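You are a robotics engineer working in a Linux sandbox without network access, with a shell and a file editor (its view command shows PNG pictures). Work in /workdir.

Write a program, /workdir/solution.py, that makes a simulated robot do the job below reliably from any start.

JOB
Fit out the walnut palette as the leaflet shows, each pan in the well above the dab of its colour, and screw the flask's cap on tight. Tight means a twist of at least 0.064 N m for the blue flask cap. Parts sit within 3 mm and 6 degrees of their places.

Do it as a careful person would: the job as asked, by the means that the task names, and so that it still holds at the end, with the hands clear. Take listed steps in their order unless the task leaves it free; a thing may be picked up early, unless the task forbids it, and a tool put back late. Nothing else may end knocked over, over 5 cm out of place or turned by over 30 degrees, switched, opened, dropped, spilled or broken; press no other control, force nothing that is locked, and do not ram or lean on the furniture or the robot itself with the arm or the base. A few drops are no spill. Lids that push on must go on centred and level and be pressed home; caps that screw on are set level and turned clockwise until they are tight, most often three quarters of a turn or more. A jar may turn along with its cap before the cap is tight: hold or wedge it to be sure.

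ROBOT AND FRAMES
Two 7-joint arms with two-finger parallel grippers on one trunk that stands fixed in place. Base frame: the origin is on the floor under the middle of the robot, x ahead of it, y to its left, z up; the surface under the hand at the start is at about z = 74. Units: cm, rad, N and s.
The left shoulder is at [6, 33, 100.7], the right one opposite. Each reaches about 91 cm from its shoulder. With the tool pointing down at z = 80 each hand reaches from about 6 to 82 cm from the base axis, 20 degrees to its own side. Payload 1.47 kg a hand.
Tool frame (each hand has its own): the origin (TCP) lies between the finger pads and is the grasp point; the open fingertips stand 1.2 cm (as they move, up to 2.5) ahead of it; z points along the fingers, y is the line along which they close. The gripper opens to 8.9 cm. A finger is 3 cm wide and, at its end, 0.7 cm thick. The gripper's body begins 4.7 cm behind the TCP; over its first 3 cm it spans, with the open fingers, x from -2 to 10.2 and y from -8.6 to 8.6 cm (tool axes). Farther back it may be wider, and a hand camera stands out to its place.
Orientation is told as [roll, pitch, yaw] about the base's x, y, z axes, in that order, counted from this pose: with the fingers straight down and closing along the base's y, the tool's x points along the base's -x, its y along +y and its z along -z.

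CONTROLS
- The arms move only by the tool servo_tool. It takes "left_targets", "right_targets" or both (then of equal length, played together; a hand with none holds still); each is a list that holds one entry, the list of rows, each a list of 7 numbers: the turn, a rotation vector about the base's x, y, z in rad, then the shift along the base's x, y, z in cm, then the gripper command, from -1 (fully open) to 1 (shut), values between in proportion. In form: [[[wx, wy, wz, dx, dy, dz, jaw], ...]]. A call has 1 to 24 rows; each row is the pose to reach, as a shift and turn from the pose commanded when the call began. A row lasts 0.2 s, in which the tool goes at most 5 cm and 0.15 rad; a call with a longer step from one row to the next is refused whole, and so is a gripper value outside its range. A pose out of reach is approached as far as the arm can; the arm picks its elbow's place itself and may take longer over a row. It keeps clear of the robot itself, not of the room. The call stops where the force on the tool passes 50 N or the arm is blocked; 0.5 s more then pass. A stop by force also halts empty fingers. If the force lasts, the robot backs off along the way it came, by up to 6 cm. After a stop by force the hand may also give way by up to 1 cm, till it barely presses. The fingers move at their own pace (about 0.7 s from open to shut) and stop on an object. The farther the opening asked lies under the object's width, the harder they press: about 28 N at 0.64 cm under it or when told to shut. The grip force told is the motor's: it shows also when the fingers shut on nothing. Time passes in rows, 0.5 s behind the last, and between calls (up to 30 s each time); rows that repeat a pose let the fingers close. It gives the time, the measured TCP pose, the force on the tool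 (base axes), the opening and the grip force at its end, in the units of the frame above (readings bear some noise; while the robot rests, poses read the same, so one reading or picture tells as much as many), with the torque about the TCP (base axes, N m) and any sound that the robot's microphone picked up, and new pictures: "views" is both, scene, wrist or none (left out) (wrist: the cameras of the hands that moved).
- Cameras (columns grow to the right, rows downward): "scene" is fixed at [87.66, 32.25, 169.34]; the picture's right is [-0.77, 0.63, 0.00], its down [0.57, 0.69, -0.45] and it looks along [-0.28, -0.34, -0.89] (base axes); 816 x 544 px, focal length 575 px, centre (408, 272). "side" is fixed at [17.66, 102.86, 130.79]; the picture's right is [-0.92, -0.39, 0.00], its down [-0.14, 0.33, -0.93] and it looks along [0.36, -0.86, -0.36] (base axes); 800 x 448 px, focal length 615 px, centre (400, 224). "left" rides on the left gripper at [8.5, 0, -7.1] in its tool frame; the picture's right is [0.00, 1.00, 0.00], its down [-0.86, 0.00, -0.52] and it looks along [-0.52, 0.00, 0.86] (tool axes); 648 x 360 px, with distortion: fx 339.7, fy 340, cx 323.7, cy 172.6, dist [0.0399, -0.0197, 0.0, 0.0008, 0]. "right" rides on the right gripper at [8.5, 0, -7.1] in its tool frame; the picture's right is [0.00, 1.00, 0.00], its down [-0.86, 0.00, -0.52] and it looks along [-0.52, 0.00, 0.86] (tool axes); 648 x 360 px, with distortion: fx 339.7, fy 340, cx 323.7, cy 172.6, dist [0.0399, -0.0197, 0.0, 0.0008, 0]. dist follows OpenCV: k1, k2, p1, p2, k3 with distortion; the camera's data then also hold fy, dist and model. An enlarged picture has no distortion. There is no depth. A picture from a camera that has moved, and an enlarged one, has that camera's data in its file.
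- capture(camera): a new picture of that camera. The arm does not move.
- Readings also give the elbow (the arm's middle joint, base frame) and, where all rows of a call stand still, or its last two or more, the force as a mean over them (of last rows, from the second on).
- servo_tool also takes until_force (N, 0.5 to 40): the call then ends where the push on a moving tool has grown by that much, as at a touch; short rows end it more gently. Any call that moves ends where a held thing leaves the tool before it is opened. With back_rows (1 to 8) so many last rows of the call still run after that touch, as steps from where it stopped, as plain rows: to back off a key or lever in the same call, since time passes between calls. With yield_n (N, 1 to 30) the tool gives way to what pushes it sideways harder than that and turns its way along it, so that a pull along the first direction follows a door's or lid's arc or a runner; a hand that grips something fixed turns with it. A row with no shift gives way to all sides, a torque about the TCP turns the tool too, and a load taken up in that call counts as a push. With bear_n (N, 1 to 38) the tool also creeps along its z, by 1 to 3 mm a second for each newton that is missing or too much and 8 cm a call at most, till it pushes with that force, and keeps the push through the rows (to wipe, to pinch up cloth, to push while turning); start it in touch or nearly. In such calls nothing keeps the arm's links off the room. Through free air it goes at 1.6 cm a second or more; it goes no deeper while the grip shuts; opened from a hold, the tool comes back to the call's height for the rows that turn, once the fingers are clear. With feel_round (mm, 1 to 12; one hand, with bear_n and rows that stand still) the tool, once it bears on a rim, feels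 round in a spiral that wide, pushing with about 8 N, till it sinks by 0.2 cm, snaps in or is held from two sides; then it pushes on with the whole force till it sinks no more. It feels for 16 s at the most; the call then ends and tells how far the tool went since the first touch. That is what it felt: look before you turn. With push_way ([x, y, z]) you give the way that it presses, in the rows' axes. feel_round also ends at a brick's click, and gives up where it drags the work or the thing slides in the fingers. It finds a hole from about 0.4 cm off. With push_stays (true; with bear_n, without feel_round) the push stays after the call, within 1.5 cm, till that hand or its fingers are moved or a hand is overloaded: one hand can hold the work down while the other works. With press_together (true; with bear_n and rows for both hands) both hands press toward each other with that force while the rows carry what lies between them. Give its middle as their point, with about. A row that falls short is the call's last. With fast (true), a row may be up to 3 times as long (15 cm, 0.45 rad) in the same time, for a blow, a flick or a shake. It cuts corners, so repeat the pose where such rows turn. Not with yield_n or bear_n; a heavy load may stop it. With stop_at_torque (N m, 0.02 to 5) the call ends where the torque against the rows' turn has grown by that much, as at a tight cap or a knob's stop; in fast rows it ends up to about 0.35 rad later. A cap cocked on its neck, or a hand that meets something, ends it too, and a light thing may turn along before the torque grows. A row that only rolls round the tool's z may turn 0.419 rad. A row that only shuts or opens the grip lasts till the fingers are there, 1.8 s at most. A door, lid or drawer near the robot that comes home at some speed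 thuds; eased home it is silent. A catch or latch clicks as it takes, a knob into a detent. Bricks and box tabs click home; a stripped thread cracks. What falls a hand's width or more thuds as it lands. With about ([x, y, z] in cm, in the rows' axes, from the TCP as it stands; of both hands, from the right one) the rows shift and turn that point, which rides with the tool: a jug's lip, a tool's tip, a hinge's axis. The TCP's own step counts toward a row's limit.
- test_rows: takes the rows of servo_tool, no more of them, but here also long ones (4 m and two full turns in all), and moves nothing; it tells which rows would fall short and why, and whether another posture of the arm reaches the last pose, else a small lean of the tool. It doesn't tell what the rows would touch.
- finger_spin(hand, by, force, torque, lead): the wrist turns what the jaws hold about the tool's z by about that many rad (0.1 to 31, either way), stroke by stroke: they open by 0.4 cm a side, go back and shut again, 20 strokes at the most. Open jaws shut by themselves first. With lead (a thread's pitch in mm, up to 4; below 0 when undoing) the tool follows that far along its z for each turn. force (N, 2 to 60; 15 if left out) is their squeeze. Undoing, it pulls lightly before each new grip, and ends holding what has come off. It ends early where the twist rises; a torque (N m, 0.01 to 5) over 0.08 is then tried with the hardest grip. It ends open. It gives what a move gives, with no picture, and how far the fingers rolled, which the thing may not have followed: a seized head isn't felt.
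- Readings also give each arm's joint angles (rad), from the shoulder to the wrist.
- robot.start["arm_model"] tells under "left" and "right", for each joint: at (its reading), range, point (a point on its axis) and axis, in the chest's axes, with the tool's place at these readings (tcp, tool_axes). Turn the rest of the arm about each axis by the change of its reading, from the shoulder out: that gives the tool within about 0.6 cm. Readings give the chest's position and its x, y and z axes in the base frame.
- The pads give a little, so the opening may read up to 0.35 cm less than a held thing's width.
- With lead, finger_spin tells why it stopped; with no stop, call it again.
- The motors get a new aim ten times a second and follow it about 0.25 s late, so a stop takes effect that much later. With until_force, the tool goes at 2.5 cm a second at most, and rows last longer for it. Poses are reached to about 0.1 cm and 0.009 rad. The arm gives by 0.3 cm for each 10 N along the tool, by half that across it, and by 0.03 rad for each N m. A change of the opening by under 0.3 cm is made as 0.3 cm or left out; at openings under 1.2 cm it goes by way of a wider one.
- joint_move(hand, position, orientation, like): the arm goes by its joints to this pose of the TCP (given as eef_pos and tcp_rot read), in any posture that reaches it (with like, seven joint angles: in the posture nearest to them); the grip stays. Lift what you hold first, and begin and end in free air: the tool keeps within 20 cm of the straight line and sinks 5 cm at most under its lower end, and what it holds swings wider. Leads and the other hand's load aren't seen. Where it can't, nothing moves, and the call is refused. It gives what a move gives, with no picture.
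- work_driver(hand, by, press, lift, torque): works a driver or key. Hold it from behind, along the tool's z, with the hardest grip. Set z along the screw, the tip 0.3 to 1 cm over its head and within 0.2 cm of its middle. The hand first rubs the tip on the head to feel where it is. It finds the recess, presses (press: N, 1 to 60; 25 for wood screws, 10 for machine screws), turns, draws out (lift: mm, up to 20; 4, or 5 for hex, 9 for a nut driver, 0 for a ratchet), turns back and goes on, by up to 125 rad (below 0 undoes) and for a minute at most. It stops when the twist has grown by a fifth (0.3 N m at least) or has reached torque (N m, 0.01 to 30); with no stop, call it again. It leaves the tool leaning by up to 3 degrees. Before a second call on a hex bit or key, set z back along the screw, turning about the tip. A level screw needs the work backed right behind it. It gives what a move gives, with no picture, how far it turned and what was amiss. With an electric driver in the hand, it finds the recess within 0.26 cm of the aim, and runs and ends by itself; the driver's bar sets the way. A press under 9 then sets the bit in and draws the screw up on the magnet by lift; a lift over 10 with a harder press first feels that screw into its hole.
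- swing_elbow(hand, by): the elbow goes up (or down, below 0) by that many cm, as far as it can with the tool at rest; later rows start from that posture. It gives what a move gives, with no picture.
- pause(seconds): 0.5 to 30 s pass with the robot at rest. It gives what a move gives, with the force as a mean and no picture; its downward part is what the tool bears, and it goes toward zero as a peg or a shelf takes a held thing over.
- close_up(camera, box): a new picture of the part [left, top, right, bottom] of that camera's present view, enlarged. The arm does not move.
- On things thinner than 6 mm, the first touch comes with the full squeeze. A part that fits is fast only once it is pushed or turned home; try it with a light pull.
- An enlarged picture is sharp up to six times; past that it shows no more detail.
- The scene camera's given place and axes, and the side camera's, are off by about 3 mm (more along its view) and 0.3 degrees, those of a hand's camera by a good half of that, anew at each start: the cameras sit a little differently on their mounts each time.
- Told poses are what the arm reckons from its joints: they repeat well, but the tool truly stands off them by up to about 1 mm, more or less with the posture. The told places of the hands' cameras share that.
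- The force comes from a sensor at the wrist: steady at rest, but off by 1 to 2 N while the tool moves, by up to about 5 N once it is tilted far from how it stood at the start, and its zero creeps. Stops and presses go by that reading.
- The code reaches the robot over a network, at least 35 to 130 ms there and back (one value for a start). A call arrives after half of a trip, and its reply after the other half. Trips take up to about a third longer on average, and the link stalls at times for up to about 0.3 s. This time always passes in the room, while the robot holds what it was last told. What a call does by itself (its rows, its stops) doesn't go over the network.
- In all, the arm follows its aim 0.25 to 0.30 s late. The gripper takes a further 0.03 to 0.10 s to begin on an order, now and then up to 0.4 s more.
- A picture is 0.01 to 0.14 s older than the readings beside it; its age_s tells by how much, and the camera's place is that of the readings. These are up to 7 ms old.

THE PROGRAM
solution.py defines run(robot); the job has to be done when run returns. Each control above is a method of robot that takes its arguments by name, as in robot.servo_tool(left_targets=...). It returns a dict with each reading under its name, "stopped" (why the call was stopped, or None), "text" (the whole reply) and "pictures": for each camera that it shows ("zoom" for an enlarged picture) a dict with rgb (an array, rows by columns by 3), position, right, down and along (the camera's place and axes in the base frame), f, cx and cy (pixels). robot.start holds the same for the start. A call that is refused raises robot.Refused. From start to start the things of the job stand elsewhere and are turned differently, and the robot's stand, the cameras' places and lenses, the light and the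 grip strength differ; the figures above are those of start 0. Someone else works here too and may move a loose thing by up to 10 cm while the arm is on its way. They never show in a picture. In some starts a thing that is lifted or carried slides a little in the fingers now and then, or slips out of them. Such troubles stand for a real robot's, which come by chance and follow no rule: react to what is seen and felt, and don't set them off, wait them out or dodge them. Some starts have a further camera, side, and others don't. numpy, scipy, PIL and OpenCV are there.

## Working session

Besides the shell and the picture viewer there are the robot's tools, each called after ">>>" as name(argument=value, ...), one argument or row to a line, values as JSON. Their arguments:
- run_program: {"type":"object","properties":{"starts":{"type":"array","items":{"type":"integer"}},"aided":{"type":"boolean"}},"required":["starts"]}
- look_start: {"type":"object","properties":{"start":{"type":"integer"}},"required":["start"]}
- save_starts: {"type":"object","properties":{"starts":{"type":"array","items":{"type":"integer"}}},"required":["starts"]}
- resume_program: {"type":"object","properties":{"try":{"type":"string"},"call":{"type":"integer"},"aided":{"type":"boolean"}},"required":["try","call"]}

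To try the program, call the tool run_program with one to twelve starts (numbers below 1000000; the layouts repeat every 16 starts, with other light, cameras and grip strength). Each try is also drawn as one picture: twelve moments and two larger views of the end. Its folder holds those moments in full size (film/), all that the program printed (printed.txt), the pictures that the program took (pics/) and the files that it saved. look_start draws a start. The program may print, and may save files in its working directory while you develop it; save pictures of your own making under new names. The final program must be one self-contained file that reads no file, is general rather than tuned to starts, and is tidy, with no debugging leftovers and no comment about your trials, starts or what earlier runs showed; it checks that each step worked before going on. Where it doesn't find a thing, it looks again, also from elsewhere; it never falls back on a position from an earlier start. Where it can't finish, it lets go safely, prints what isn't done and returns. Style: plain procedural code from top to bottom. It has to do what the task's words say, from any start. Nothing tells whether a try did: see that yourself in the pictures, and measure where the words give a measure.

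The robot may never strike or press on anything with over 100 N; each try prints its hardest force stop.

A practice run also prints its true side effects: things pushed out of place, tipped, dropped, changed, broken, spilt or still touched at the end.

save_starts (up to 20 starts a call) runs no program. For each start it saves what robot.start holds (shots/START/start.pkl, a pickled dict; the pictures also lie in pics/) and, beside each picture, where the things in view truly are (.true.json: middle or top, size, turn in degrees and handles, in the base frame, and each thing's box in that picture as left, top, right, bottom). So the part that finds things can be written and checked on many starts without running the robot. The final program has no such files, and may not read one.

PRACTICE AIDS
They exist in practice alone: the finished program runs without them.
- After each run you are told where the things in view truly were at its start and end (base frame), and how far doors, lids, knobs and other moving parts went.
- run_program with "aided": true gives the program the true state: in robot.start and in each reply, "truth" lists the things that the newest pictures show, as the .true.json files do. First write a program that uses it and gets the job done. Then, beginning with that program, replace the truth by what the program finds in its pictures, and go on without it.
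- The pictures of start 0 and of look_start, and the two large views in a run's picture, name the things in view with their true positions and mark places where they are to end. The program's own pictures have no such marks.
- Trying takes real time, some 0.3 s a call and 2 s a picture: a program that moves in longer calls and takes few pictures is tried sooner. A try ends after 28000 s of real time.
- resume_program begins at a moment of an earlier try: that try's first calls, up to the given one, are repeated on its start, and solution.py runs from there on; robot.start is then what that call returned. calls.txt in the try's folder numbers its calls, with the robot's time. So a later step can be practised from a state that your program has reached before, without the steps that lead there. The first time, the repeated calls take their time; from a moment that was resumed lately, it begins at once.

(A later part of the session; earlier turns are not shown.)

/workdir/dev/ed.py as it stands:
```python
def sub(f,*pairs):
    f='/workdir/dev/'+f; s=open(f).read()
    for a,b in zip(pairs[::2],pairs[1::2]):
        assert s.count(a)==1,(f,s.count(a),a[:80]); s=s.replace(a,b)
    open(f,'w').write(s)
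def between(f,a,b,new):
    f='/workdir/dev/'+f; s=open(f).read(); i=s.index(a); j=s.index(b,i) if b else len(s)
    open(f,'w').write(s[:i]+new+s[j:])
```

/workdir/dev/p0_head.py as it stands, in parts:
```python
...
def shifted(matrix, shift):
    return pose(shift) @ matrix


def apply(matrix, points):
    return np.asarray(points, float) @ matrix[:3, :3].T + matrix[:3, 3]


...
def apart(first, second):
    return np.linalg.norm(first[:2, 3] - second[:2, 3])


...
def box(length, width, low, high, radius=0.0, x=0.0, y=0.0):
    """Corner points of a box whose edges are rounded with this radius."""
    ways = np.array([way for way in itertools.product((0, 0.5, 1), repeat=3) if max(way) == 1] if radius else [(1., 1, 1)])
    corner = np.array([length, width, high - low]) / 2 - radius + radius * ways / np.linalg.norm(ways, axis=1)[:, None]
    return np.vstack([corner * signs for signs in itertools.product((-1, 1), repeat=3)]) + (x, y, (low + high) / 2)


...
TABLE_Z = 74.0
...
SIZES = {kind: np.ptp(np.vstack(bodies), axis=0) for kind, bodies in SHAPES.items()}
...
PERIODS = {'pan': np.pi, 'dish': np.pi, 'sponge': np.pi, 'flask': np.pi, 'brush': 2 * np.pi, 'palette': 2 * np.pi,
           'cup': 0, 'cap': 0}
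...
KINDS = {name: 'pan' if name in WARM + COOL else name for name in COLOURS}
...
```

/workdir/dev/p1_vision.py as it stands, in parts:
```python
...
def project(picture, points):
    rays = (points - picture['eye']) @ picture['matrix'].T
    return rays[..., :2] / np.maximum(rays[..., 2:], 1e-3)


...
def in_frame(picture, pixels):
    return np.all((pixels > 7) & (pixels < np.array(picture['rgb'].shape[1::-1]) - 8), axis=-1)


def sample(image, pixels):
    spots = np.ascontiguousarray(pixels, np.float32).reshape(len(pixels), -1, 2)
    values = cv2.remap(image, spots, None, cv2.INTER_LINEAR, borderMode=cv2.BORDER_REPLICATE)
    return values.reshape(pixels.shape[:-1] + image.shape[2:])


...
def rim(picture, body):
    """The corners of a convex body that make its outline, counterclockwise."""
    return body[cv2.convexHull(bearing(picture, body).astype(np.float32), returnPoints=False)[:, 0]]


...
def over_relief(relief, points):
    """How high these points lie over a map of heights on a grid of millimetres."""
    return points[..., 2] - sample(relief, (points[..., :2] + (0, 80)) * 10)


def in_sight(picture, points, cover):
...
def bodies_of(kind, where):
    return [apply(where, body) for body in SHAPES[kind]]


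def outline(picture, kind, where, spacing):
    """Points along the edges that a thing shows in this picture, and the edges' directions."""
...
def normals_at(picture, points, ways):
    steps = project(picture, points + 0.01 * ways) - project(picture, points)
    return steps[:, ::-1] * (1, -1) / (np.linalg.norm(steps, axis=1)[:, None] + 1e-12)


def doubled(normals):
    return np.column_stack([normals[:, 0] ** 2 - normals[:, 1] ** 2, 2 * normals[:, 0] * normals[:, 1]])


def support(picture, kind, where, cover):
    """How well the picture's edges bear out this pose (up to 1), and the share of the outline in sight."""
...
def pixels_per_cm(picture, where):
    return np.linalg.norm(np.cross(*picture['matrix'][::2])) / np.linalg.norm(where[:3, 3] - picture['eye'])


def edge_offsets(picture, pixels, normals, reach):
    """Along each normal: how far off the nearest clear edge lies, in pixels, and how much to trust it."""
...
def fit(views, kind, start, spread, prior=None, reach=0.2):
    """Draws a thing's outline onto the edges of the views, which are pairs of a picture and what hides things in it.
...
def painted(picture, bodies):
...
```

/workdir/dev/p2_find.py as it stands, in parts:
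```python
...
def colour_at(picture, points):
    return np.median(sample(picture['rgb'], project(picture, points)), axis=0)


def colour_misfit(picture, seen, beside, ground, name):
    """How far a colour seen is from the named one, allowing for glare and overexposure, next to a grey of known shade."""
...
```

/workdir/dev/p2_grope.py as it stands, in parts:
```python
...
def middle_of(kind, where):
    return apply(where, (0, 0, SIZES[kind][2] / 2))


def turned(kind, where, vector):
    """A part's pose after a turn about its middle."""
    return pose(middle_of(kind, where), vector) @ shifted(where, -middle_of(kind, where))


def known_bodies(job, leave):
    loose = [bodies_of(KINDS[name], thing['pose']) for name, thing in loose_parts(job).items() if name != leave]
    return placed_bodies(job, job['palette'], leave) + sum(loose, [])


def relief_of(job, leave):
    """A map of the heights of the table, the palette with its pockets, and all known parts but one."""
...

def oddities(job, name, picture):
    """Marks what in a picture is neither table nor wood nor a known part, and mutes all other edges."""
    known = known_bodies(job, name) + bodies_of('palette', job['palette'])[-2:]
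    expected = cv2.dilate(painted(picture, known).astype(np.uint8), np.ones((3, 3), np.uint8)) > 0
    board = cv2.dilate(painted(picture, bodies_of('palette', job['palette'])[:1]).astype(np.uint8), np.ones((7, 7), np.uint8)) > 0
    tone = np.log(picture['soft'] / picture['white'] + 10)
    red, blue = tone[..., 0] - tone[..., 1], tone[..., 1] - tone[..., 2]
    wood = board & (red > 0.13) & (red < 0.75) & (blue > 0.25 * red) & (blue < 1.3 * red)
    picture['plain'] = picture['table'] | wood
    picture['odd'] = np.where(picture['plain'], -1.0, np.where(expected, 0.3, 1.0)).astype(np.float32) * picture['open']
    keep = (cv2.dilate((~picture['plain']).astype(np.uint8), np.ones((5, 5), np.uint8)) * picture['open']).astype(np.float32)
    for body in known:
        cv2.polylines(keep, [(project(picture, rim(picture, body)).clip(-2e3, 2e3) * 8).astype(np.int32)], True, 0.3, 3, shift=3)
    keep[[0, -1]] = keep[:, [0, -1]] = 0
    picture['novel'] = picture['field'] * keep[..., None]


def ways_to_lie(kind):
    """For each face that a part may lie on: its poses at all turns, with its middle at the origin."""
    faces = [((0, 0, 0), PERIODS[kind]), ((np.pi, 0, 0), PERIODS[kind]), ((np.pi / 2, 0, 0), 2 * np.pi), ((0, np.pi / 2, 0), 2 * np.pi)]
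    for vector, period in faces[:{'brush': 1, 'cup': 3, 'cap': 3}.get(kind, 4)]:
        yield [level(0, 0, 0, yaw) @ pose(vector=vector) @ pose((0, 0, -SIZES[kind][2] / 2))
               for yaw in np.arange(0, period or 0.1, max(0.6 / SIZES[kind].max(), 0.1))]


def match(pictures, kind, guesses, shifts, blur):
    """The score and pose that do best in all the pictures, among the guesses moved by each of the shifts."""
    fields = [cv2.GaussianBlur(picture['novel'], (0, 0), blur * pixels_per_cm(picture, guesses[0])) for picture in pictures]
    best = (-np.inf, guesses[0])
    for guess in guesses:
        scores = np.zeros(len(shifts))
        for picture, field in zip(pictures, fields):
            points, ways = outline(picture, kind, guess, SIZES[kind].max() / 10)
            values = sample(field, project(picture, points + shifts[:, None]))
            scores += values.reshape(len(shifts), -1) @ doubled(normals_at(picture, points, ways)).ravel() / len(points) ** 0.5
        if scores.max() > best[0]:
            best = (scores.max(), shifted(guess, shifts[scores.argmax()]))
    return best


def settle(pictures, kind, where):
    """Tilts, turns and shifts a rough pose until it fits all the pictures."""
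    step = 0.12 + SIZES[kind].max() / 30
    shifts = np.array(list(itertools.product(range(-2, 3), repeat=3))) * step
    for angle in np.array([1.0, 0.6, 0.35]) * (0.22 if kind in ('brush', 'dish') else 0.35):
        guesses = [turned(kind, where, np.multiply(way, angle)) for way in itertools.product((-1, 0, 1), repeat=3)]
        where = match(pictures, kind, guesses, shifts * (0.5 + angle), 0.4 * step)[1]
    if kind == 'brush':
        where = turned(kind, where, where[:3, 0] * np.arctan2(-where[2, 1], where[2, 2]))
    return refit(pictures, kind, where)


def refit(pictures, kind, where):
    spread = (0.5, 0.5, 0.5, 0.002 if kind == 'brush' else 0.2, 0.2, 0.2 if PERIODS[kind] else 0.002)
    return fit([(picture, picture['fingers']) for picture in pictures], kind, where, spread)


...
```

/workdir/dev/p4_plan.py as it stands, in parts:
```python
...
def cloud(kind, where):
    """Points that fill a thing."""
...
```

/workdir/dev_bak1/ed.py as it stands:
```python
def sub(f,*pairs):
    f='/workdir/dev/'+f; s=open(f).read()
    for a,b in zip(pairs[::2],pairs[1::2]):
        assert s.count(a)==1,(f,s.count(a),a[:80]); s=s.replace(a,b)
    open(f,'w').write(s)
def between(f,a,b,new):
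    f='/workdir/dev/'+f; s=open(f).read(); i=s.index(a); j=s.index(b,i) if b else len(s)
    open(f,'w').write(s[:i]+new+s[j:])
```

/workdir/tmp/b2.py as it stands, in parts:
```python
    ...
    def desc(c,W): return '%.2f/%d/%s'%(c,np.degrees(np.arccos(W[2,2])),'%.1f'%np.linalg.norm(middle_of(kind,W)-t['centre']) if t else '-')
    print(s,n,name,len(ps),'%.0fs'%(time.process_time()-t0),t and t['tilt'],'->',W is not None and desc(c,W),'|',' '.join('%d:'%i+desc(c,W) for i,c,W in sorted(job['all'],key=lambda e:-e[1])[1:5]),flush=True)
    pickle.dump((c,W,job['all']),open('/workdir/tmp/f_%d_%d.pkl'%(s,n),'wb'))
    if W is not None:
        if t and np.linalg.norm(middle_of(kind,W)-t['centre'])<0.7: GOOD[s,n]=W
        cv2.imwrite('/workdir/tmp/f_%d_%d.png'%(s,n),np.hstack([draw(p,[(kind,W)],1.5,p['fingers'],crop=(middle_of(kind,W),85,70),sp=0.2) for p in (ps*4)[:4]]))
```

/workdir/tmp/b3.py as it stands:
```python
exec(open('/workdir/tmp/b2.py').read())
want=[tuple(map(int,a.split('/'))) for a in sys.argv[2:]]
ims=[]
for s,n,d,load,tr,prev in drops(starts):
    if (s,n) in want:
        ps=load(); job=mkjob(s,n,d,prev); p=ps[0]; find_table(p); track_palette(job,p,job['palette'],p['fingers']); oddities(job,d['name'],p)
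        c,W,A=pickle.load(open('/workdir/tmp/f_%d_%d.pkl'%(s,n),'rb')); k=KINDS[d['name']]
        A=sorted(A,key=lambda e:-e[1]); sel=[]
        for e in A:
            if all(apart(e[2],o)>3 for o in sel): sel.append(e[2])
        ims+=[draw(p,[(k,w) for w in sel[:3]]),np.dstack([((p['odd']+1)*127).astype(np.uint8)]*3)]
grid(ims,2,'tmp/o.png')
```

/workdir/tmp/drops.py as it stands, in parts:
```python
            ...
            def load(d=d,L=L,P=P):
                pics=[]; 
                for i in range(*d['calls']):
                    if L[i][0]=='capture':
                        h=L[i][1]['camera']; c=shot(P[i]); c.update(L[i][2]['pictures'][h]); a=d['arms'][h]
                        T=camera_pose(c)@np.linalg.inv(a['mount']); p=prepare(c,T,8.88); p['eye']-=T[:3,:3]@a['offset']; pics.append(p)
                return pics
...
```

View /workdir/tmp/o.png

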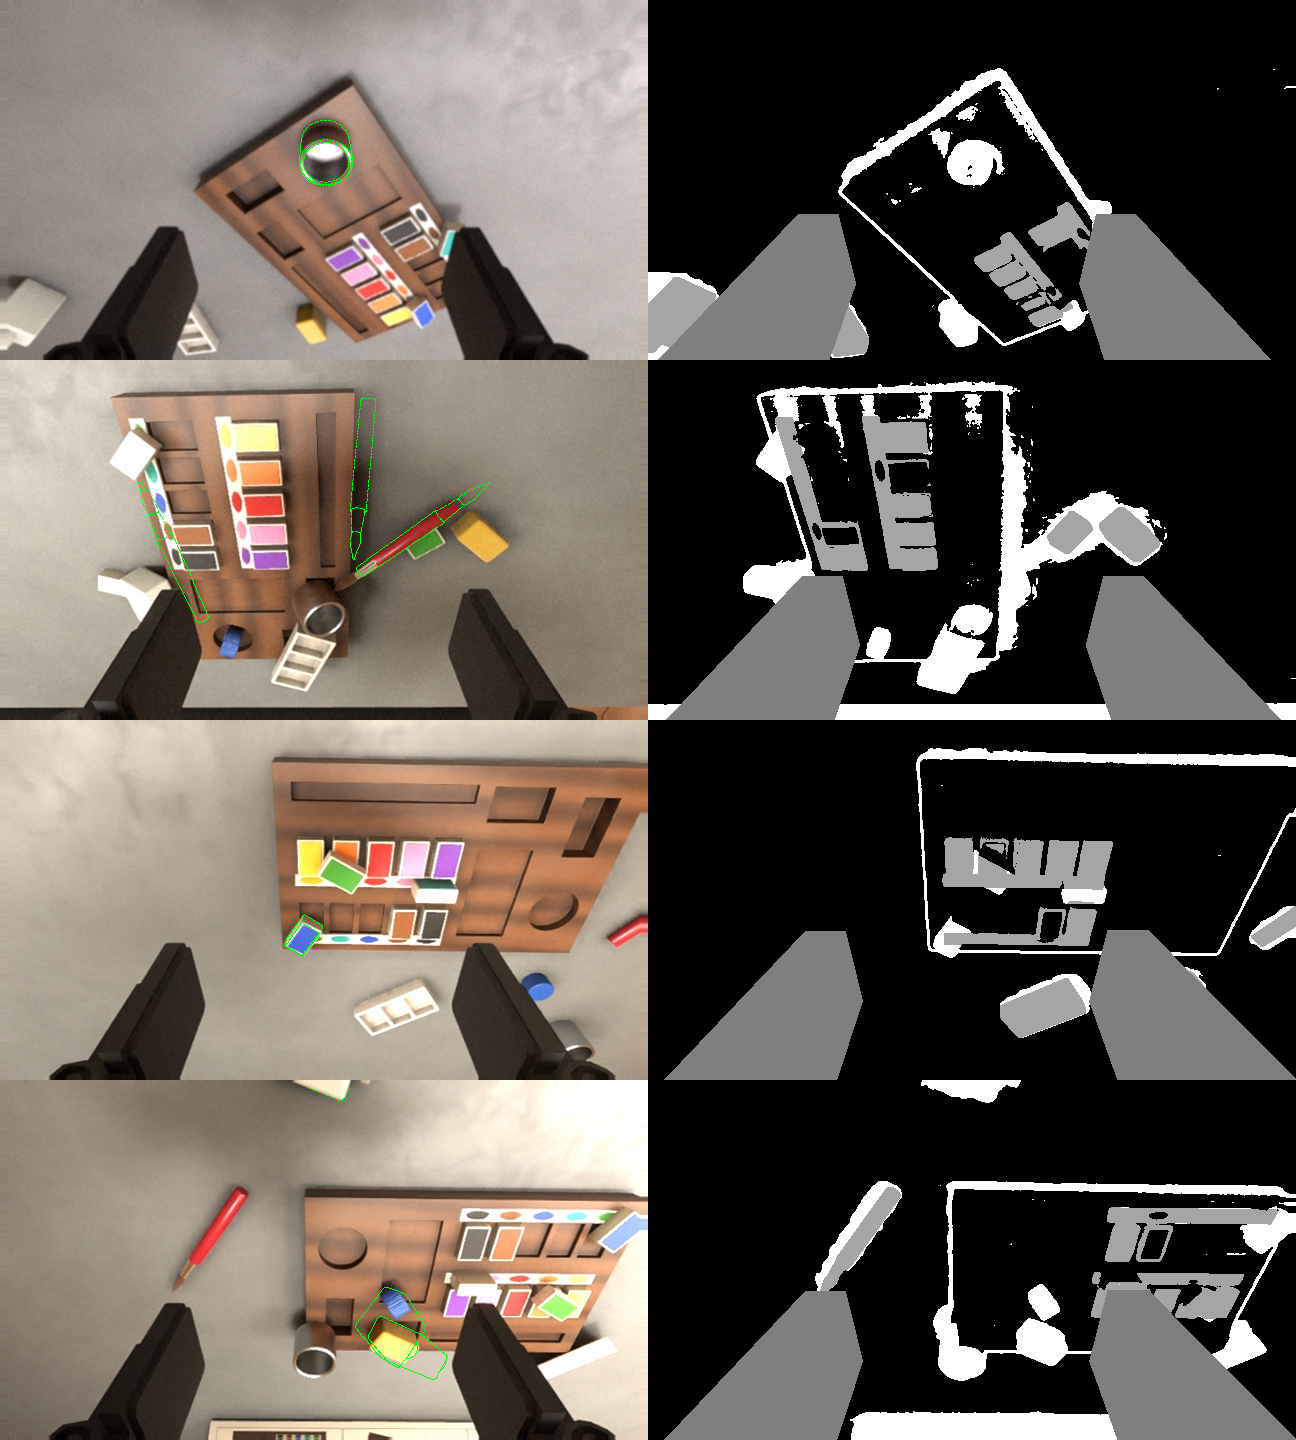

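```bash
cd /workdir && python3 - <<'EOF'
exec(open('/workdir/dev/ed.py').read())
f='p2_grope.py'
between(f,"def oddities","def ways_to_lie",'''def mark_oddities(job, name, picture):
    """Marks what in a picture is neither table nor wood nor a known part, and mutes all other edges."""
    palette = bodies_of('palette', job['palette'])
    known = known_bodies(job, name) + palette[-2:]
    expected, board = [cv2.dilate(painted(picture, bodies).astype(np.uint8), np.ones((5, 5), np.uint8)) > 0 for bodies in (known, palette[:1])]
    tone = np.log(picture['soft'] / picture['white'] + 10)
    red, blue = tone[..., 0] - tone[..., 1], tone[..., 1] - tone[..., 2]
    wood = board & (red > 0.13) & (red < 0.75) & (blue > 0.25 * red) & (blue < 1.3 * red)
    picture['odd'] = (np.select([picture['table'], expected, wood], [-1.0, 0.3, -0.5], 1.0) * picture['open']).astype(np.float32)
    loudness = np.where(cv2.dilate(picture['odd'], np.ones((5, 5), np.uint8)) > 0, 1.0, 0.4) * picture['open']
    for body in known + palette[:2]:
        cv2.polylines(loudness, [(project(picture, rim(picture, body)).clip(-2e3, 2e3) * 8).astype(np.int32)], True, 0.3, 3, shift=3)
    loudness[[0, -1]] = loudness[:, [0, -1]] = 0
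    picture['novel'] = picture['field'] * loudness[..., None].astype(np.float32)


''')
between(f,"def settle",None,'''def refit(pictures, kind, where, play):
    """Fits a pose to all the pictures; it may tilt by about the play (rad)."""
    spins = (play + 0.2 * np.abs(where[2, :3])) * (kind != 'brush', 1, PERIODS[kind] > 0) + 0.002
    return fit([(picture, picture['fingers']) for picture in pictures], kind, where, np.r_[0.5, 0.5, 0.5, spins])


def settle(pictures, kind, where):
    """Tilts, turns and shifts a rough pose until it fits all the pictures."""
    step = 0.12 + SIZES[kind].max() / 30
    shifts = np.array(list(itertools.product(range(-2, 3), repeat=3))) * step
    for angle in np.array([1.0, 0.6, 0.35]) * (0.22 if kind in ('brush', 'dish') else 0.35):
        guesses = [turned(kind, where, np.multiply(way, angle)) for way in itertools.product((-1, 0, 1), repeat=3)]
        where = match(pictures, kind, guesses, shifts * (0.5 + angle), 0.4 * step)
    if kind == 'brush':
        where = turned(kind, where, where[:3, 0] * np.arctan2(-where[2, 1], where[2, 2]))
    return refit(pictures, kind, where, 0.15)


def face_up(kind, where):
    """The normal, in the part's own axes, of the face that is on top once it has tipped onto a level surface, and how surely so."""
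    up = where[2, :3]
    if kind == 'brush':
        return np.array([0.0, 0.0, 1.0]), 1.0
    faces = np.eye(3) if PERIODS[kind] else np.array([np.r_[up[:2] / (np.linalg.norm(up[:2]) + 1e-9), 0], (0, 0, 1)])
    pulls = np.abs(faces @ (up / SIZES[kind]))
    return faces[pulls.argmax()] * np.sign(faces[pulls.argmax()] @ up), 1 - np.sort(pulls)[-2] / pulls.max()


def flattened(kind, where):
    return turned(kind, where, Rotation.align_vectors([(0, 0, 1)], [where[:3, :3] @ face_up(kind, where)[0]])[0].as_rotvec())


def credit(pictures, name, where):
    """How well a part at this pose explains the pictures and rests on what is there; about 1 for a good match."""
    kind, marks, shares = KINDS[name], [], []
    for picture in pictures:
        edges, share = support(picture, kind, where, picture['fingers'])
        hull = rim(picture, np.vstack(bodies_of(kind, where)))
        detail = 0.2 * len(outline(picture, kind, where, 0.2)[0]) / np.linalg.norm(hull - np.roll(hull, 1, axis=0), axis=1).sum()
        mark = 0.45 + (edges - 0.45) * (1.0 if kind == 'pan' else np.sqrt(detail))
        if kind == 'pan' and share > 0.3:
            facing = where[:3, 2] @ (picture['eye'] - where[:3, 3]) / np.linalg.norm(picture['eye'] - where[:3, 3])
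            seen = colour_at(picture, apply(where, box(0.8, 1.6, *[SIZES['pan'][2] * (facing > 0)] * 2)))
            misfits = [colour_misfit(picture, seen, np.median(picture['rgb'][picture['table']], axis=0), 0.45, colour) for colour in (name, 'flask')]
            mark += facing * np.clip(misfits[1] - misfits[0], -0.15, 0.15) - 0.5 * abs(facing) * min(*misfits, 0.3)
        marks.append(mark)
        shares.append(share)
    gap = over_relief(pictures[0]['relief'], cloud(kind, where)).min()
    flat = np.allclose(flattened(kind, where), where, atol=0.03)
    return np.dot(marks, shares) / max(sum(shares), 1.0) - 0.5 * max(0.0, abs(gap) - 0.25) + 0.05 * flat


def odd_spots(job, name, pictures, near):
    """Points within 22 cm of a place where the middle of a fallen part might be, the likeliest first."""
    size = SIZES[KINDS[name]]
    step = 0.12 + size.max() / 30
    line, relief = np.arange(-22, 22, step), relief_of(job, name)
    spots = np.stack(np.meshgrid(line + near[0], line + near[1], TABLE_Z + np.arange(0.55, 8, step)), axis=-1)
    odd, views = 0.0, 0.0
    for picture in pictures:
        picture['relief'] = relief
        mark_oddities(job, name, picture)
        pixels = project(picture, spots)
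        inside = in_frame(picture, pixels)
        odd = odd + inside * sample(cv2.GaussianBlur(picture['odd'], (0, 0), 2 * size.min()), pixels)
        views = views + inside * sample(picture['open'].astype(np.float32), pixels)
    odd, heights = odd / np.maximum(views, 2), over_relief(relief, spots)
    keep = (odd > 0.05) & (heights > 0.3 * size.min()) & (heights < size.max() / 2 + 1.5)
    return spots[keep][np.argsort(-odd[keep] / (1 + (np.linalg.norm(spots[keep][:, :2] - near[:2], axis=1) / 10) ** 2))]


def find_fallen(job, name, pictures, near):
    """The credit and the pose of a part that lies anyhow near a place."""
    kind, spots, found = KINDS[name], odd_spots(job, name, pictures, near), [(0.0, None)]

    def consider(rough):
        tilted = settle(pictures, kind, rough)
        for where in (tilted, refit(pictures, kind, flattened(kind, tilted), 0), refit(pictures, kind, flattened(kind, rough), 0)):
            found.append((credit(pictures, name, where), where))
        found.sort(key=lambda entry: -entry[0])

    for _ in range(10):
        if len(spots) and found[0][0] < 0.85:
            close = np.linalg.norm(spots[:, :2] - spots[0, :2], axis=1) < 1.5 + SIZES[kind].max() / 3
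            for guesses in ways_to_lie(kind):
                consider(match(pictures, kind, [shifted(guess, spots[0]) for guess in guesses], spots[close][:1500] - spots[0],
                               0.05 + SIZES[kind].max() / 75))
            spots = spots[~close]
    best = found[0][1]
    if best is not None:
        consider(turned(kind, best, np.pi * best[:3, 1]))
    job['all'] = [(0, c, w) for c, w in found if w is not None]  # DBG
    return found[0]
''')
sub(f,'''    """The score and pose that do best in all''','''    """The pose that does best in all''',"""shifts[scores.argmax()]))
    return best
""","""shifts[scores.argmax()]))
    return best[1]
""")
s=open('/workdir/tmp/b2.py').read()
s=s.replace("""' '.join('%d:'%i+desc(c,W) for i,c,W in sorted(job['all'],key=lambda e:-e[1])[1:5])""","""' '.join([desc(c,V) for i,c,V in job['all'] if face_up(kind,V)[0][2]!=face_up(kind,W)[0][2] or apart(V,W)>3][:2]+['far']+[desc(c,V) for i,c,V in job['all'] if np.linalg.norm(middle_of(kind,V)-middle_of(kind,W))>2][:1])""")
s=s.replace("if t and np.linalg.norm(middle_of(kind,W)-t['centre'])<0.7:","if np.linalg.norm(middle_of(kind,W)-t['centre'])<0.7 if t else c>0.7:")
open('/workdir/tmp/b2.py','w').write(s)
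EOF
(python3 tmp/b2.py 12,13,14 > tmp/o1 2>&1 & python3 tmp/b2.py 15,17,19 > tmp/o2 2>&1; wait); cat tmp/o1 tmp/o2
```

```text
12 0 blue 4 28s 26 -> 0.85/27/0.2 | 0.66/179/8.2 0.65/179/8.1 far 0.66/179/8.2
12 1 teal 4 4s 0 -> 0.93/0/0.2 | 0.63/178/0.3 0.63/178/0.3 far
12 2 green 4 4s 0 -> 0.93/0/0.1 | 0.61/174/0.3 0.60/179/0.3 far
12 3 sponge 4 4s 90 -> 0.98/90/0.2 | 0.90/0/0.2 0.90/0/0.3 far
12 4 cup 4 4s 0 -> 0.98/1/0.1 | 0.77/179/0.1 0.77/179/0.1 far
12 5 dish 4 6s 0 -> 1.02/1/0.2 | 0.91/178/0.3 0.90/179/0.3 far -0.10/88/2.9
12 6 cap 4 3s None -> 0.96/136/- | 0.82/0/- 0.82/42/- far
12 7 flask 4 35s 90 -> 0.76/89/0.2 | 0.45/89/0.2 0.40/90/0.6 far 0.20/90/8.3
12 8 brush 4 7s 50 -> 0.81/0/0.4 | 0.51/0/4.8 0.45/0/5.4 far 0.51/0/4.8
13 0 blue 4 4s 0 -> 1.06/0/0.2 | 0.78/179/0.2 0.78/179/0.2 far
13 1 teal 4 4s 0 -> 0.98/0/0.2 | 0.65/179/0.1 0.65/179/0.1 far
13 2 green 4 4s 19 -> 0.91/17/0.2 | 0.64/161/0.2 0.64/161/0.2 far
13 3 sponge 4 3s 180 -> 0.96/1/0.2 | 0.96/178/0.2 0.96/178/0.2 far
13 4 cup 4 3s 0 -> 1.01/0/0.1 | 0.78/179/0.1 0.78/179/0.1 far
13 5 dish 4 6s 0 -> 1.05/0/0.2 | 0.94/179/0.2 0.93/179/0.2 far -0.08/80/2.7
13 6 cap 4 6s None -> 1.07/179/- | 0.91/1/- 0.91/0/- far 0.32/89/-
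13 7 flask 4 5s 90 -> 1.02/89/0.2 | 0.65/89/1.4 0.65/89/1.4 far 0.24/0/3.0
13 8 brush 4 8s 9 -> 0.82/7/0.2 | 0.76/0/14.2 0.72/2/14.0 far 0.76/0/14.2
14 0 blue 4 5s 0 -> 0.97/0/0.3 | 0.65/179/0.2 0.65/179/0.2 far
14 1 teal 4 5s 0 -> 0.89/0/0.3 | 0.60/179/0.3 0.60/179/0.3 far
14 2 green 4 5s None -> 0.94/179/- | 0.71/0/- 0.70/0/- far
14 3 sponge 4 3s None -> 0.99/178/- | 0.99/1/- 0.98/0/- far
14 4 dish 4 6s None -> 1.14/0/- | 0.97/179/- 0.97/179/- far -1.40/89/-
14 5 cap 4 3s None -> 1.02/90/- | 0.63/22/- 0.52/0/- far
14 6 flask 4 31s None -> 0.81/90/- | 0.46/89/- 0.41/90/- far 0.46/89/-
14 7 brush 4 8s None -> 0.78/6/- | 0.68/0/- 0.65/1/- far 0.68/0/-
15 0 blue 4 4s 0 -> 0.98/0/0.1 | 0.72/179/0.2 0.71/179/0.3 far
15 1 teal 4 5s 180 -> 1.06/178/0.1 | 0.73/0/0.1 0.73/0/0.1 far
15 2 sponge 4 4s 90 -> 0.99/89/0.1 | 0.96/0/0.1 0.96/179/0.1 far
15 3 cup 4 3s 0 -> 0.97/0/0.1 | 0.79/179/0.1 0.78/179/0.1 far
15 4 dish 4 6s 6 -> 1.05/5/0.1 | 0.90/174/0.1 0.90/174/0.1 far -1.25/90/2.4
15 5 cap 4 3s None -> 0.93/90/- | 0.63/0/- 0.61/34/- far
15 6 flask 4 31s 90 -> 0.84/89/0.2 | 0.69/90/1.2 0.63/92/1.2 far 0.26/90/17.8
17 0 blue 4 27s 180 -> 0.79/179/0.3 | 0.63/179/8.0 0.61/179/9.0 far 0.63/179/8.0
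17 1 teal 4 7s 180 -> 0.91/179/0.3 | 0.61/5/0.4 0.60/6/0.4 far 0.33/83/11.4
17 2 green 4 10s 0 -> 0.96/0/0.3 | 0.67/130/0.5 0.67/179/0.3 far 0.29/83/5.2
17 3 sponge 4 3s 0 -> 0.96/89/0.3 | 0.96/0/0.3 0.95/179/0.3 far
17 4 cup 4 3s 21 -> 0.87/22/0.2 | 0.67/158/0.1 0.61/154/0.2 far
17 5 dish 4 5s 0 -> 1.07/0/0.3 | 0.90/179/0.3 0.90/179/0.3 far -1.76/89/4.4
17 6 cap 4 3s None -> 0.90/88/- | 0.57/34/- 0.52/154/- far
17 7 flask 4 34s 90 -> 0.69/89/0.3 | 0.42/90/14.3 0.42/90/14.4 far 0.42/90/14.3
17 8 brush 4 7s 86 -> 0.50/1/14.1 | 0.43/0/4.5 0.40/0/2.4 far 0.43/0/4.5
19 0 blue 4 5s 0 -> 1.01/0/0.2 | 0.71/179/0.2 0.71/179/0.2 far
19 1 teal 4 27s 90 -> 0.81/90/0.2 | 0.67/179/2.9 0.63/179/4.5 far 0.67/179/2.9
19 2 green 4 7s 0 -> 0.94/0/0.2 | 0.59/179/0.2 0.59/179/0.3 far 0.43/179/6.9
19 4 cup 4 3s 0 -> 1.00/0/0.3 | 0.74/179/0.3 0.74/179/0.3 far
19 5 dish 2 3s 34 -> 1.05/34/0.2 | 0.96/146/0.2 0.74/179/1.3 far -0.42/93/2.5
19 6 cap 4 13s None -> 0.80/89/- | 0.69/0/- 0.68/0/- far 0.53/89/-
19 7 flask 4 29s 90 -> 0.75/87/0.4 | 0.59/89/1.2 0.57/93/1.2 far 0.41/90/24.2
19 8 brush 2 4s 134 -> 0.72/0/13.7 | 0.68/10/19.3 0.62/16/12.5 far 0.68/10/19.3
```

```bash
cd /workdir && wc -l dev/p*.py && python3 tmp/b3.py 12,17,19 12/0 17/0 19/8
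```

```text
  115 dev/p0_head.py
  224 dev/p1_vision.py
  188 dev/p2_find.py
  160 dev/p2_grope.py
  176 dev/p3_arm.py
  150 dev/p4_plan.py
  312 dev/p5_job.py
 1325 totalTraceback (most recent call last):
  File "/workdir/tmp/b3.py", line 6, in <module>
    ps=load(); job=mkjob(s,n,d,prev); p=ps[0]; find_table(p); track_palette(job,p,job['palette'],p['fingers']); oddities(job,d['name'],p)
                                                                                                                ^^^^^^^^
NameError: name 'oddities' is not defined
```

View /workdir/tmp/o.png

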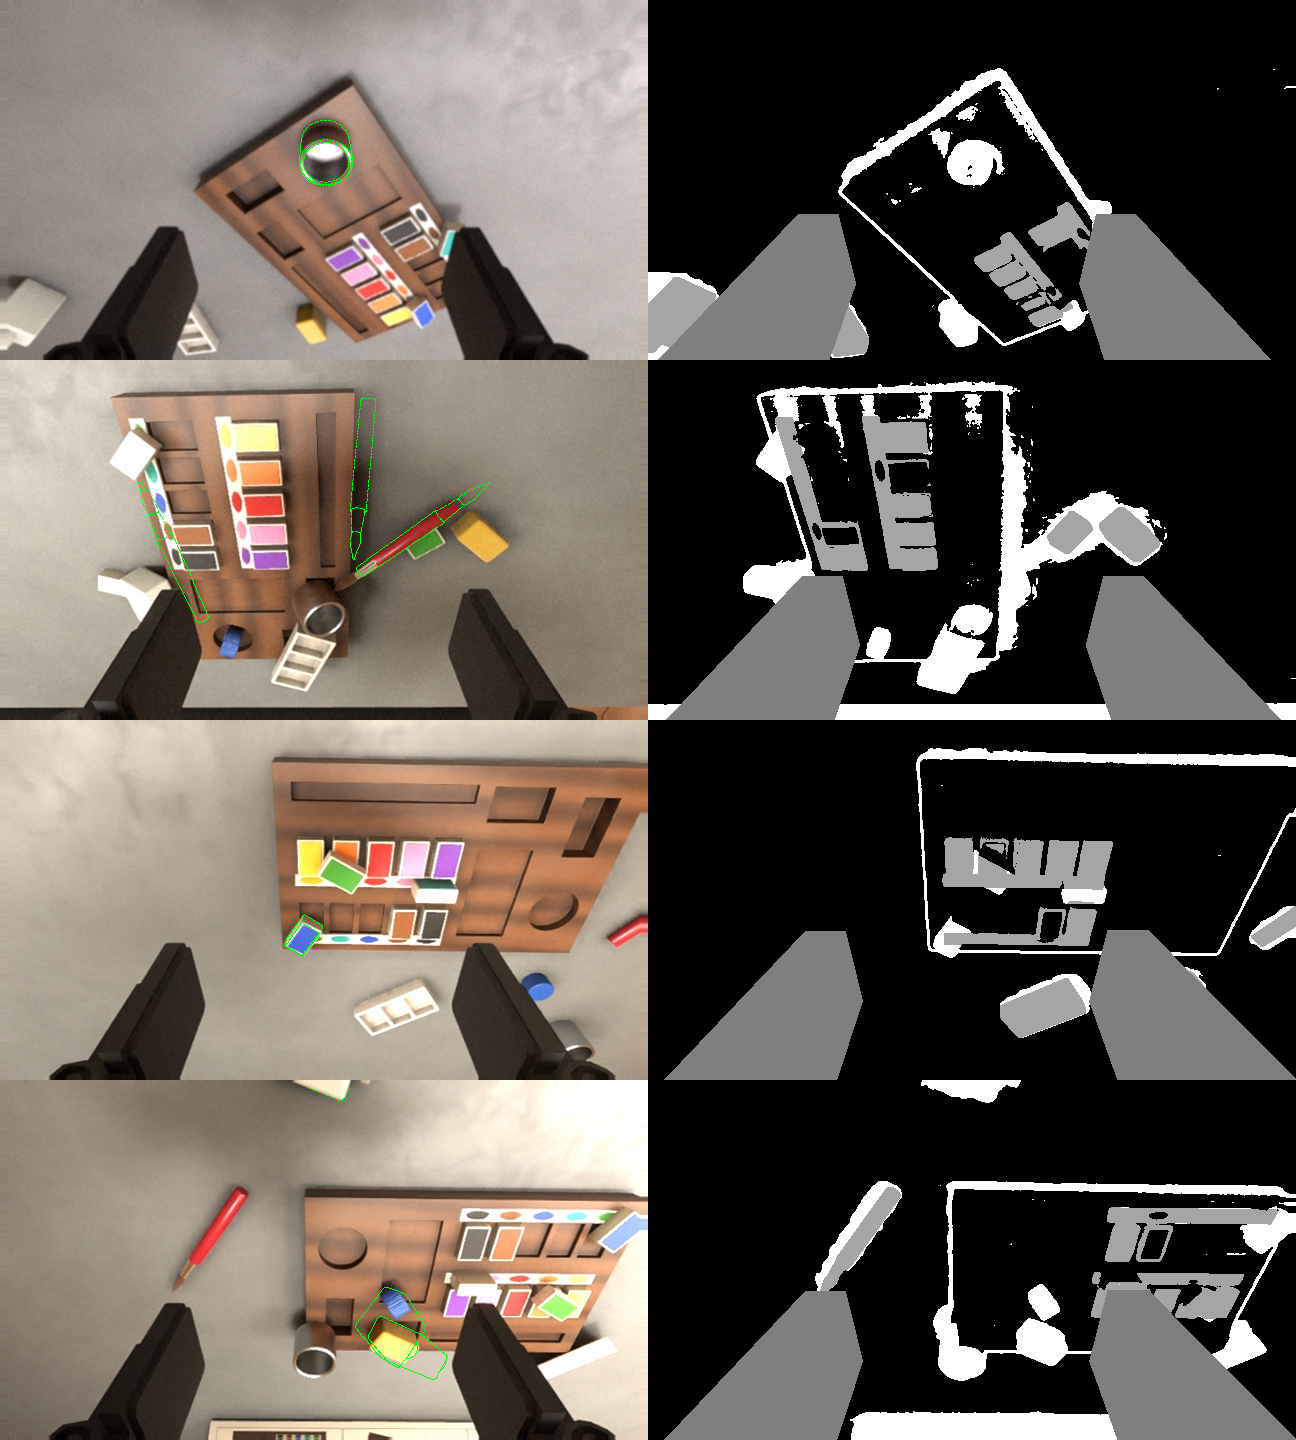

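```bash
cd /workdir && sed -i 's/; oddities(/; mark_oddities(/' tmp/b3.py && python3 - <<'EOF'
exec(open('/workdir/dev/ed.py').read())
f='p2_grope.py'
between(f,"def credit","def odd_spots",'''def colour_mark(picture, name, where):
    """A bonus where the colour in the picture suits a part at this pose, a penalty where it does not."""
    kind, beside = KINDS[name], np.median(picture['rgb'][picture['table']], axis=0)
    if kind == 'brush':
        seen = colour_at(picture, apply(where, [(x, 0, 0.6) for x in np.arange(-5.5, 1.5, 0.5)]))
        return 0.1 - 2 * min(colour_misfit(picture, seen, beside, 0.45, name), 0.2)
    if kind != 'pan':
        return 0.0
    facing = where[:3, 2] @ (picture['eye'] - where[:3, 3]) / np.linalg.norm(picture['eye'] - where[:3, 3])
    seen = colour_at(picture, apply(where, box(0.8, 1.6, *[SIZES['pan'][2] * (facing > 0)] * 2)))
    paint, white = [colour_misfit(picture, seen, beside, 0.45, colour) for colour in (name, 'flask')]
    return facing * np.clip(white - paint, -0.15, 0.15) - abs(facing) * min(paint, white, 0.3)


def credit(pictures, name, where):
    """How well a part at this pose explains the pictures and rests on what is there; about 1 for a good match."""
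    kind, marks, shares = KINDS[name], [], []
    for picture in pictures:
        points, ways = outline(picture, kind, where, 0.2)
        hull = rim(picture, np.vstack(bodies_of(kind, where)))
        detail = 1.0 if kind == 'pan' else 0.2 * len(points) / np.linalg.norm(hull - np.roll(hull, 1, axis=0), axis=1).sum()
        seen = in_sight(picture, points, picture['fingers'])
        if seen.mean() > 0.25:
            pixels, normals, scale = project(picture, points[seen]), normals_at(picture, points[seen], ways[seen]), pixels_per_cm(picture, where)
            edges = ((sample(picture['field'], pixels) + sample(picture['novel'], pixels)) * doubled(normals)).sum(axis=1).mean() / 2
            misses = np.minimum(np.abs(edge_offsets(picture, pixels, normals, 2.0)[0]) / scale, 0.2)
            marks.append(0.5 + (edges - 0.45) * np.sqrt(detail) - 5 * np.mean(misses ** 2) + colour_mark(picture, name, where))
            shares.append(seen.mean())
    gap = over_relief(pictures[0]['relief'], cloud(kind, where)).min()
    flat = np.allclose(flattened(kind, where), where, atol=0.03)
    return np.dot(marks, shares) / max(sum(shares), 1.0) - 0.5 * max(0.0, abs(gap) - 0.25) + 0.05 * flat


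''')
sub(f,"""    best = found[0][1]
    if best is not None:
        consider(turned(kind, best, np.pi * best[:3, 1]))
""","""    best = found[0][1]
    if best is not None:
        consider(turned(kind, best, np.pi * best[:3, 2 if kind == 'brush' else 1]))
""")
s=open('/workdir/tmp/b2.py').read()
s=s.replace("['far']+[desc(c,V) for","['far']+[desc(c,V)+str(apply(np.linalg.inv(job['palette']),middle_of(kind,V)).round(1)) for")
open('/workdir/tmp/b2.py','w').write(s)
EOF
(python3 tmp/b2.py 12,13,14 > tmp/o1 2>&1 & python3 tmp/b2.py 15,17,19 > tmp/o2 2>&1; wait); cat tmp/o1 tmp/o2
```

```text
12 0 blue 4 26s 26 -> 0.79/27/0.2 | 0.51/119/0.8 0.51/152/0.2 far 0.40/179/8.1[-2.8  0.9  3.4]
12 1 teal 4 23s 0 -> 0.84/0/0.2 | 0.57/178/0.3 0.56/178/0.3 far 0.36/179/3.6[-2.6 -4.4  3.1]
12 2 green 4 4s 0 -> 0.94/0/0.1 | 0.62/179/0.3 0.62/174/0.3 far
12 3 sponge 4 4s 90 -> 1.01/90/0.2 | 0.90/0/0.3 0.89/179/0.2 far
12 4 cup 4 4s 0 -> 0.94/1/0.1 | 0.71/179/0.1 0.71/179/0.1 far
12 5 dish 4 6s 0 -> 1.04/0/0.2 | 0.92/178/0.3 0.91/179/0.3 far -0.12/88/2.9[  2.6 -10.8   3.3]
12 6 cap 4 3s None -> 0.99/136/- | 0.85/42/- 0.80/0/- far
12 7 flask 4 38s 90 -> 0.76/89/0.2 | 0.42/89/0.2 0.36/90/0.6 far 0.15/94/26.0[22.7 -9.   2.5]
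12 8 brush 4 8s 50 -> 0.76/0/0.4 | 0.47/0/4.8 0.41/0/5.4 far 0.47/0/4.8[-6.  11.7  3.3]
13 0 blue 4 4s 0 -> 1.04/0/0.2 | 0.76/179/0.2 0.75/179/0.2 far
13 1 teal 4 4s 0 -> 0.90/0/0.2 | 0.57/179/0.1 0.57/179/0.1 far
13 2 green 4 4s 19 -> 0.86/17/0.2 | 0.59/161/0.2 0.59/161/0.2 far
13 3 sponge 4 4s 180 -> 0.98/178/0.2 | 0.98/1/0.2 0.98/1/0.2 far
13 4 cup 4 4s 0 -> 0.97/0/0.1 | 0.71/179/0.1 0.71/179/0.1 far
13 5 dish 4 6s 0 -> 1.08/0/0.2 | 0.97/179/0.2 0.96/179/0.2 far -0.10/80/2.7[17.1 -0.8  3.2]
13 6 cap 4 7s None -> 1.07/179/- | 0.91/1/- 0.91/0/- far 0.23/89/-[ 0.2 -7.6  3. ]
13 7 flask 4 5s 90 -> 1.06/89/0.2 | 0.65/89/1.4 0.65/89/1.4 far 0.20/0/3.0[ 7.2 40.8  3.4]
13 8 brush 4 9s 9 -> 0.80/7/0.2 | 0.65/0/14.2 0.59/0/12.1 far 0.65/0/14.2[-17.5  14.1   0.5]
14 0 blue 4 4s 0 -> 0.90/0/0.3 | 0.59/179/0.2 0.59/179/0.2 far
14 1 teal 4 4s 0 -> 0.87/0/0.3 | 0.58/179/0.3 0.58/179/0.3 far
14 2 green 4 4s None -> 0.95/179/- | 0.70/0/- 0.69/0/- far
14 3 sponge 4 4s None -> 1.02/178/- | 1.02/1/- 1.02/0/- far
14 4 dish 4 6s None -> 1.13/0/- | 0.97/179/- 0.97/179/- far -1.43/89/-[13.5  5.1  0.4]
14 5 cap 4 3s None -> 1.05/90/- | 0.62/22/- 0.50/0/- far
14 6 flask 4 35s None -> 0.81/90/- | 0.37/89/- 0.36/90/- far 0.38/89/-[ -1.6 -13.8   1.5]
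14 7 brush 4 8s None -> 0.75/6/- | 0.55/0/- 0.50/6/- far 0.55/0/-[-1.1 21.   0.5]
15 0 blue 4 4s 0 -> 0.99/0/0.1 | 0.73/179/0.2 0.73/179/0.3 far
15 1 teal 4 4s 180 -> 1.08/178/0.1 | 0.71/0/0.1 0.71/0/0.1 far
15 2 sponge 4 4s 90 -> 1.03/89/0.1 | 0.98/179/0.1 0.98/179/0.1 far
15 3 cup 4 4s 0 -> 0.99/0/0.1 | 0.81/179/0.1 0.81/179/0.1 far
15 4 dish 4 6s 6 -> 1.04/5/0.1 | 0.89/174/0.1 0.89/174/0.1 far -1.27/90/2.4[ 4.  -1.1  1.1]
15 5 cap 4 3s None -> 0.96/90/- | 0.59/0/- 0.57/34/- far
15 6 flask 4 9s 90 -> 0.85/89/0.2 | 0.69/90/1.2 0.63/92/1.2 far
17 0 blue 4 25s 180 -> 0.74/179/0.3 | 0.42/0/0.4 0.41/0/0.4 far 0.37/179/8.0[-10.1   0.7   3.3]
17 1 teal 4 7s 180 -> 0.92/179/0.3 | 0.59/5/0.4 0.59/6/0.4 far 0.24/83/11.4[-4.8 -7.   4.1]
17 2 green 4 10s 0 -> 0.96/0/0.3 | 0.67/130/0.5 0.66/179/0.3 far 0.22/83/5.2[-3.   9.2  1.6]
17 3 sponge 4 4s 0 -> 0.99/178/0.3 | 0.98/0/0.3 0.98/89/0.3 far
17 4 cup 4 21s 21 -> 0.80/22/0.2 | 0.60/158/0.1 0.58/128/20.6 far 0.58/128/20.6[24.9  2.3  2.4]
17 5 dish 4 6s 0 -> 1.06/0/0.3 | 0.89/179/0.3 0.89/179/0.3 far -1.79/89/4.4[15.2  2.9 -0.2]
17 6 cap 4 3s None -> 0.92/88/- | 0.57/34/- 0.51/154/- far
17 7 flask 4 37s 90 -> 0.65/89/0.3 | 0.32/90/14.3 0.32/90/14.4 far 0.32/90/14.3[-4.2  0.5  5.2]
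17 8 brush 4 7s 86 -> 0.35/0/4.5 | 0.32/1/14.1 0.32/0/14.1 far 0.32/1/14.1[-5.4 -1.6  2.6]
19 0 blue 4 4s 0 -> 0.97/0/0.2 | 0.67/179/0.2 0.67/179/0.2 far
19 1 teal 4 26s 90 -> 0.70/90/0.2 | 0.47/179/2.9 0.41/0/14.0 far 0.47/179/2.9[-2.6  1.3  3.1]
19 2 green 4 23s 0 -> 0.83/0/0.2 | 0.50/179/0.2 0.50/179/0.3 far 0.30/89/2.6[-10.6   1.3   3.5]
19 4 cup 4 4s 0 -> 0.96/0/0.3 | 0.70/179/0.3 0.70/179/0.3 far
19 5 dish 2 3s 34 -> 1.08/34/0.2 | 0.99/146/0.2 0.76/179/1.3 far -0.47/93/2.5[-11.6   9.5   0. ]
19 6 cap 4 15s None -> 0.80/76/- | 0.65/28/- 0.64/0/- far 0.52/89/-[3.8 5.7 3.1]
19 7 flask 4 32s 90 -> 0.76/87/0.4 | 0.57/89/1.2 0.56/89/1.2 far 0.40/91/23.8[3.5 5.3 4.3]
19 8 brush 2 4s 134 -> 0.60/10/19.3 | 0.58/0/13.7 0.51/16/12.5 far 0.58/0/13.7[-9.9 22.   0.6]
```

```bash
cd /workdir && cat > tmp/b4.py <<'EOF'
import glob,pickle,re
for run in sorted(glob.glob('/workdir/runs/01[23]_start*')):
    L=pickle.load(open(run+'/log.pkl','rb')); out=[]
    for i,(n,k,r) in enumerate(L):
        if n!='servo_tool': continue
        h='left' if 'left_targets' in k else 'right'; j=k[h+'_targets'][0][-1][6]; w=(1-j)*4.45
        if len(k[h+'_targets'][0])==1 and (abs(w-1.9)<1e-3 or abs(w-3.5)<1e-3) and L[i-1][2][h+'_width']>w+1 and i+1<len(L):
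            q=L[i+1][2]; out.append('%d w%.2f f%.1f -> w%.2f f%.1f %s'%(i,r[h+'_width'],r[h+'_finger_force'],q[h+'_width'],q[h+'_finger_force'],(q['stopped'] or '')[-60:]))
    print(run[14:],out)
    for i,(n,k,r) in enumerate(L):
        if 'left the tool' in (r.get('stopped') or ''):
            h='left' if 'left_targets' in k else 'right'; print('     lost',i,len(k[h+'_targets'][0]),r['stopped'][:30],'w before',L[i-1][2][h+'_width'],'after',r[h+'_width'],r[h+'_finger_force'],'z',r[h+'_eef_pos'][2], re.findall('[Ss]ound.*|thud.*',r['text'])[:1])
EOF
python3 tmp/b4.py
```

```text
Traceback (most recent call last):
  File "/workdir/tmp/b4.py", line 7, in <module>
    if len(k[h+'_targets'][0])==1 and (abs(w-1.9)<1e-3 or abs(w-3.5)<1e-3) and L[i-1][2][h+'_width']>w+1 and i+1<len(L):
                                                                               ~~~~~~~~~^^^^^^^^^^^^
KeyError: 'right_width'
```

```bash
cd /workdir && sed -i "s/L\[i-1\]\[2\]\[h+'_width'\]>w+1/L[i-1][2].get(h+'_width',0)>w+1/; s/L\[i-1\]\[2\]\[h+'_width'\],'after'/L[i-1][2].get(h+'_width'),'after'/" tmp/b4.py && python3 tmp/b4.py
```

```text
012_start0 ['356 w2.00 f2.9 -> w2.00 f2.3 ']
012_start10 ['517 w2.00 f3.9 -> w2.00 f4.1 ']
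012_start11 ['328 w2.08 f3.6 -> w2.08 f3.3 ']
012_start2 ['424 w1.94 f3.6 -> w2.02 f3.3 ']
012_start3 ['400 w3.56 f1.9 -> w3.56 f1.4 ']
012_start5 ['496 w3.56 f2.9 -> w3.56 f2.5 ']
012_start6 ['541 w2.03 f2.7 -> w2.03 f2.6 ']
012_start7 ['449 w2.00 f2.3 -> w2.00 f2.6 ']
     lost 44 14 stopped in row 4 (left hand):  w before 2.99 after 0.0 21.5 z 81.41 []
     lost 252 6 stopped in row 6 (left hand):  w before 2.99 after 0.0 21.9 z 81.36 []
     lost 338 6 stopped in row 4 (right hand): w before 2.99 after 0.0 22.9 z 81.47 []
012_start8 ['552 w1.95 f2.9 -> w1.95 f2.9 ']
     lost 44 19 stopped in row 3 (left hand):  w before 3.01 after 0.0 20.8 z 81.45 []
     lost 76 19 stopped in row 7 (left hand):  w before 3.01 after 0.0 22.7 z 81.36 []
012_start9 ['349 w2.04 f3.5 -> w2.04 f2.9 ', '367 w2.04 f3.1 -> w2.04 f2.3 ']
013_start12 ['438 w2.05 f3.4 -> w2.05 f2.9 ']
     lost 44 10 stopped in row 1 (left hand):  w before 2.89 after 0.0 18.8 z 81.57 []
     lost 403 8 stopped in row 4 (left hand):  w before 1.94 after 0.0 20.1 z 82.86 []
013_start13 ['416 w2.03 f3.2 -> w2.03 f2.5 ']
     lost 567 12 stopped in row 6 (right hand): w before 4.41 after 0.0 20.2 z 84.73 []
013_start14 ['403 w2.02 f3.9 -> w2.02 f3.4 ']
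     lost 260 9 stopped in row 7 (left hand):  w before 2.99 after 0.0 14.9 z 81.43 []
     lost 334 13 stopped in row 6 (left hand):  w before 1.91 after 0.0 23.2 z 84.89 []
013_start15 ['373 w2.01 f2.8 -> w2.01 f2.7 ']
013_start17 ['421 w1.81 f17.8 -> w2.00 f6.0 ng left the tool; the commanded pose is now the measured one']
     lost 422 1 stopped in row 1 (right hand): w before 1.81 after 2.0 6.0 z 77.86 []
     lost 423 2 stopped in row 2 (right hand): w before 2.0 after 1.92 0.1 z 82.8 []
013_start19 ['504 w2.04 f2.7 -> w2.04 f3.1 ']
     lost 43 2 stopped in row 2 (left hand):  w before 3.0 after 0.0 19.3 z 81.59 []
     lost 129 10 stopped in row 6 (left hand):  w before 3.0 after 0.0 19.0 z 81.46 []
```

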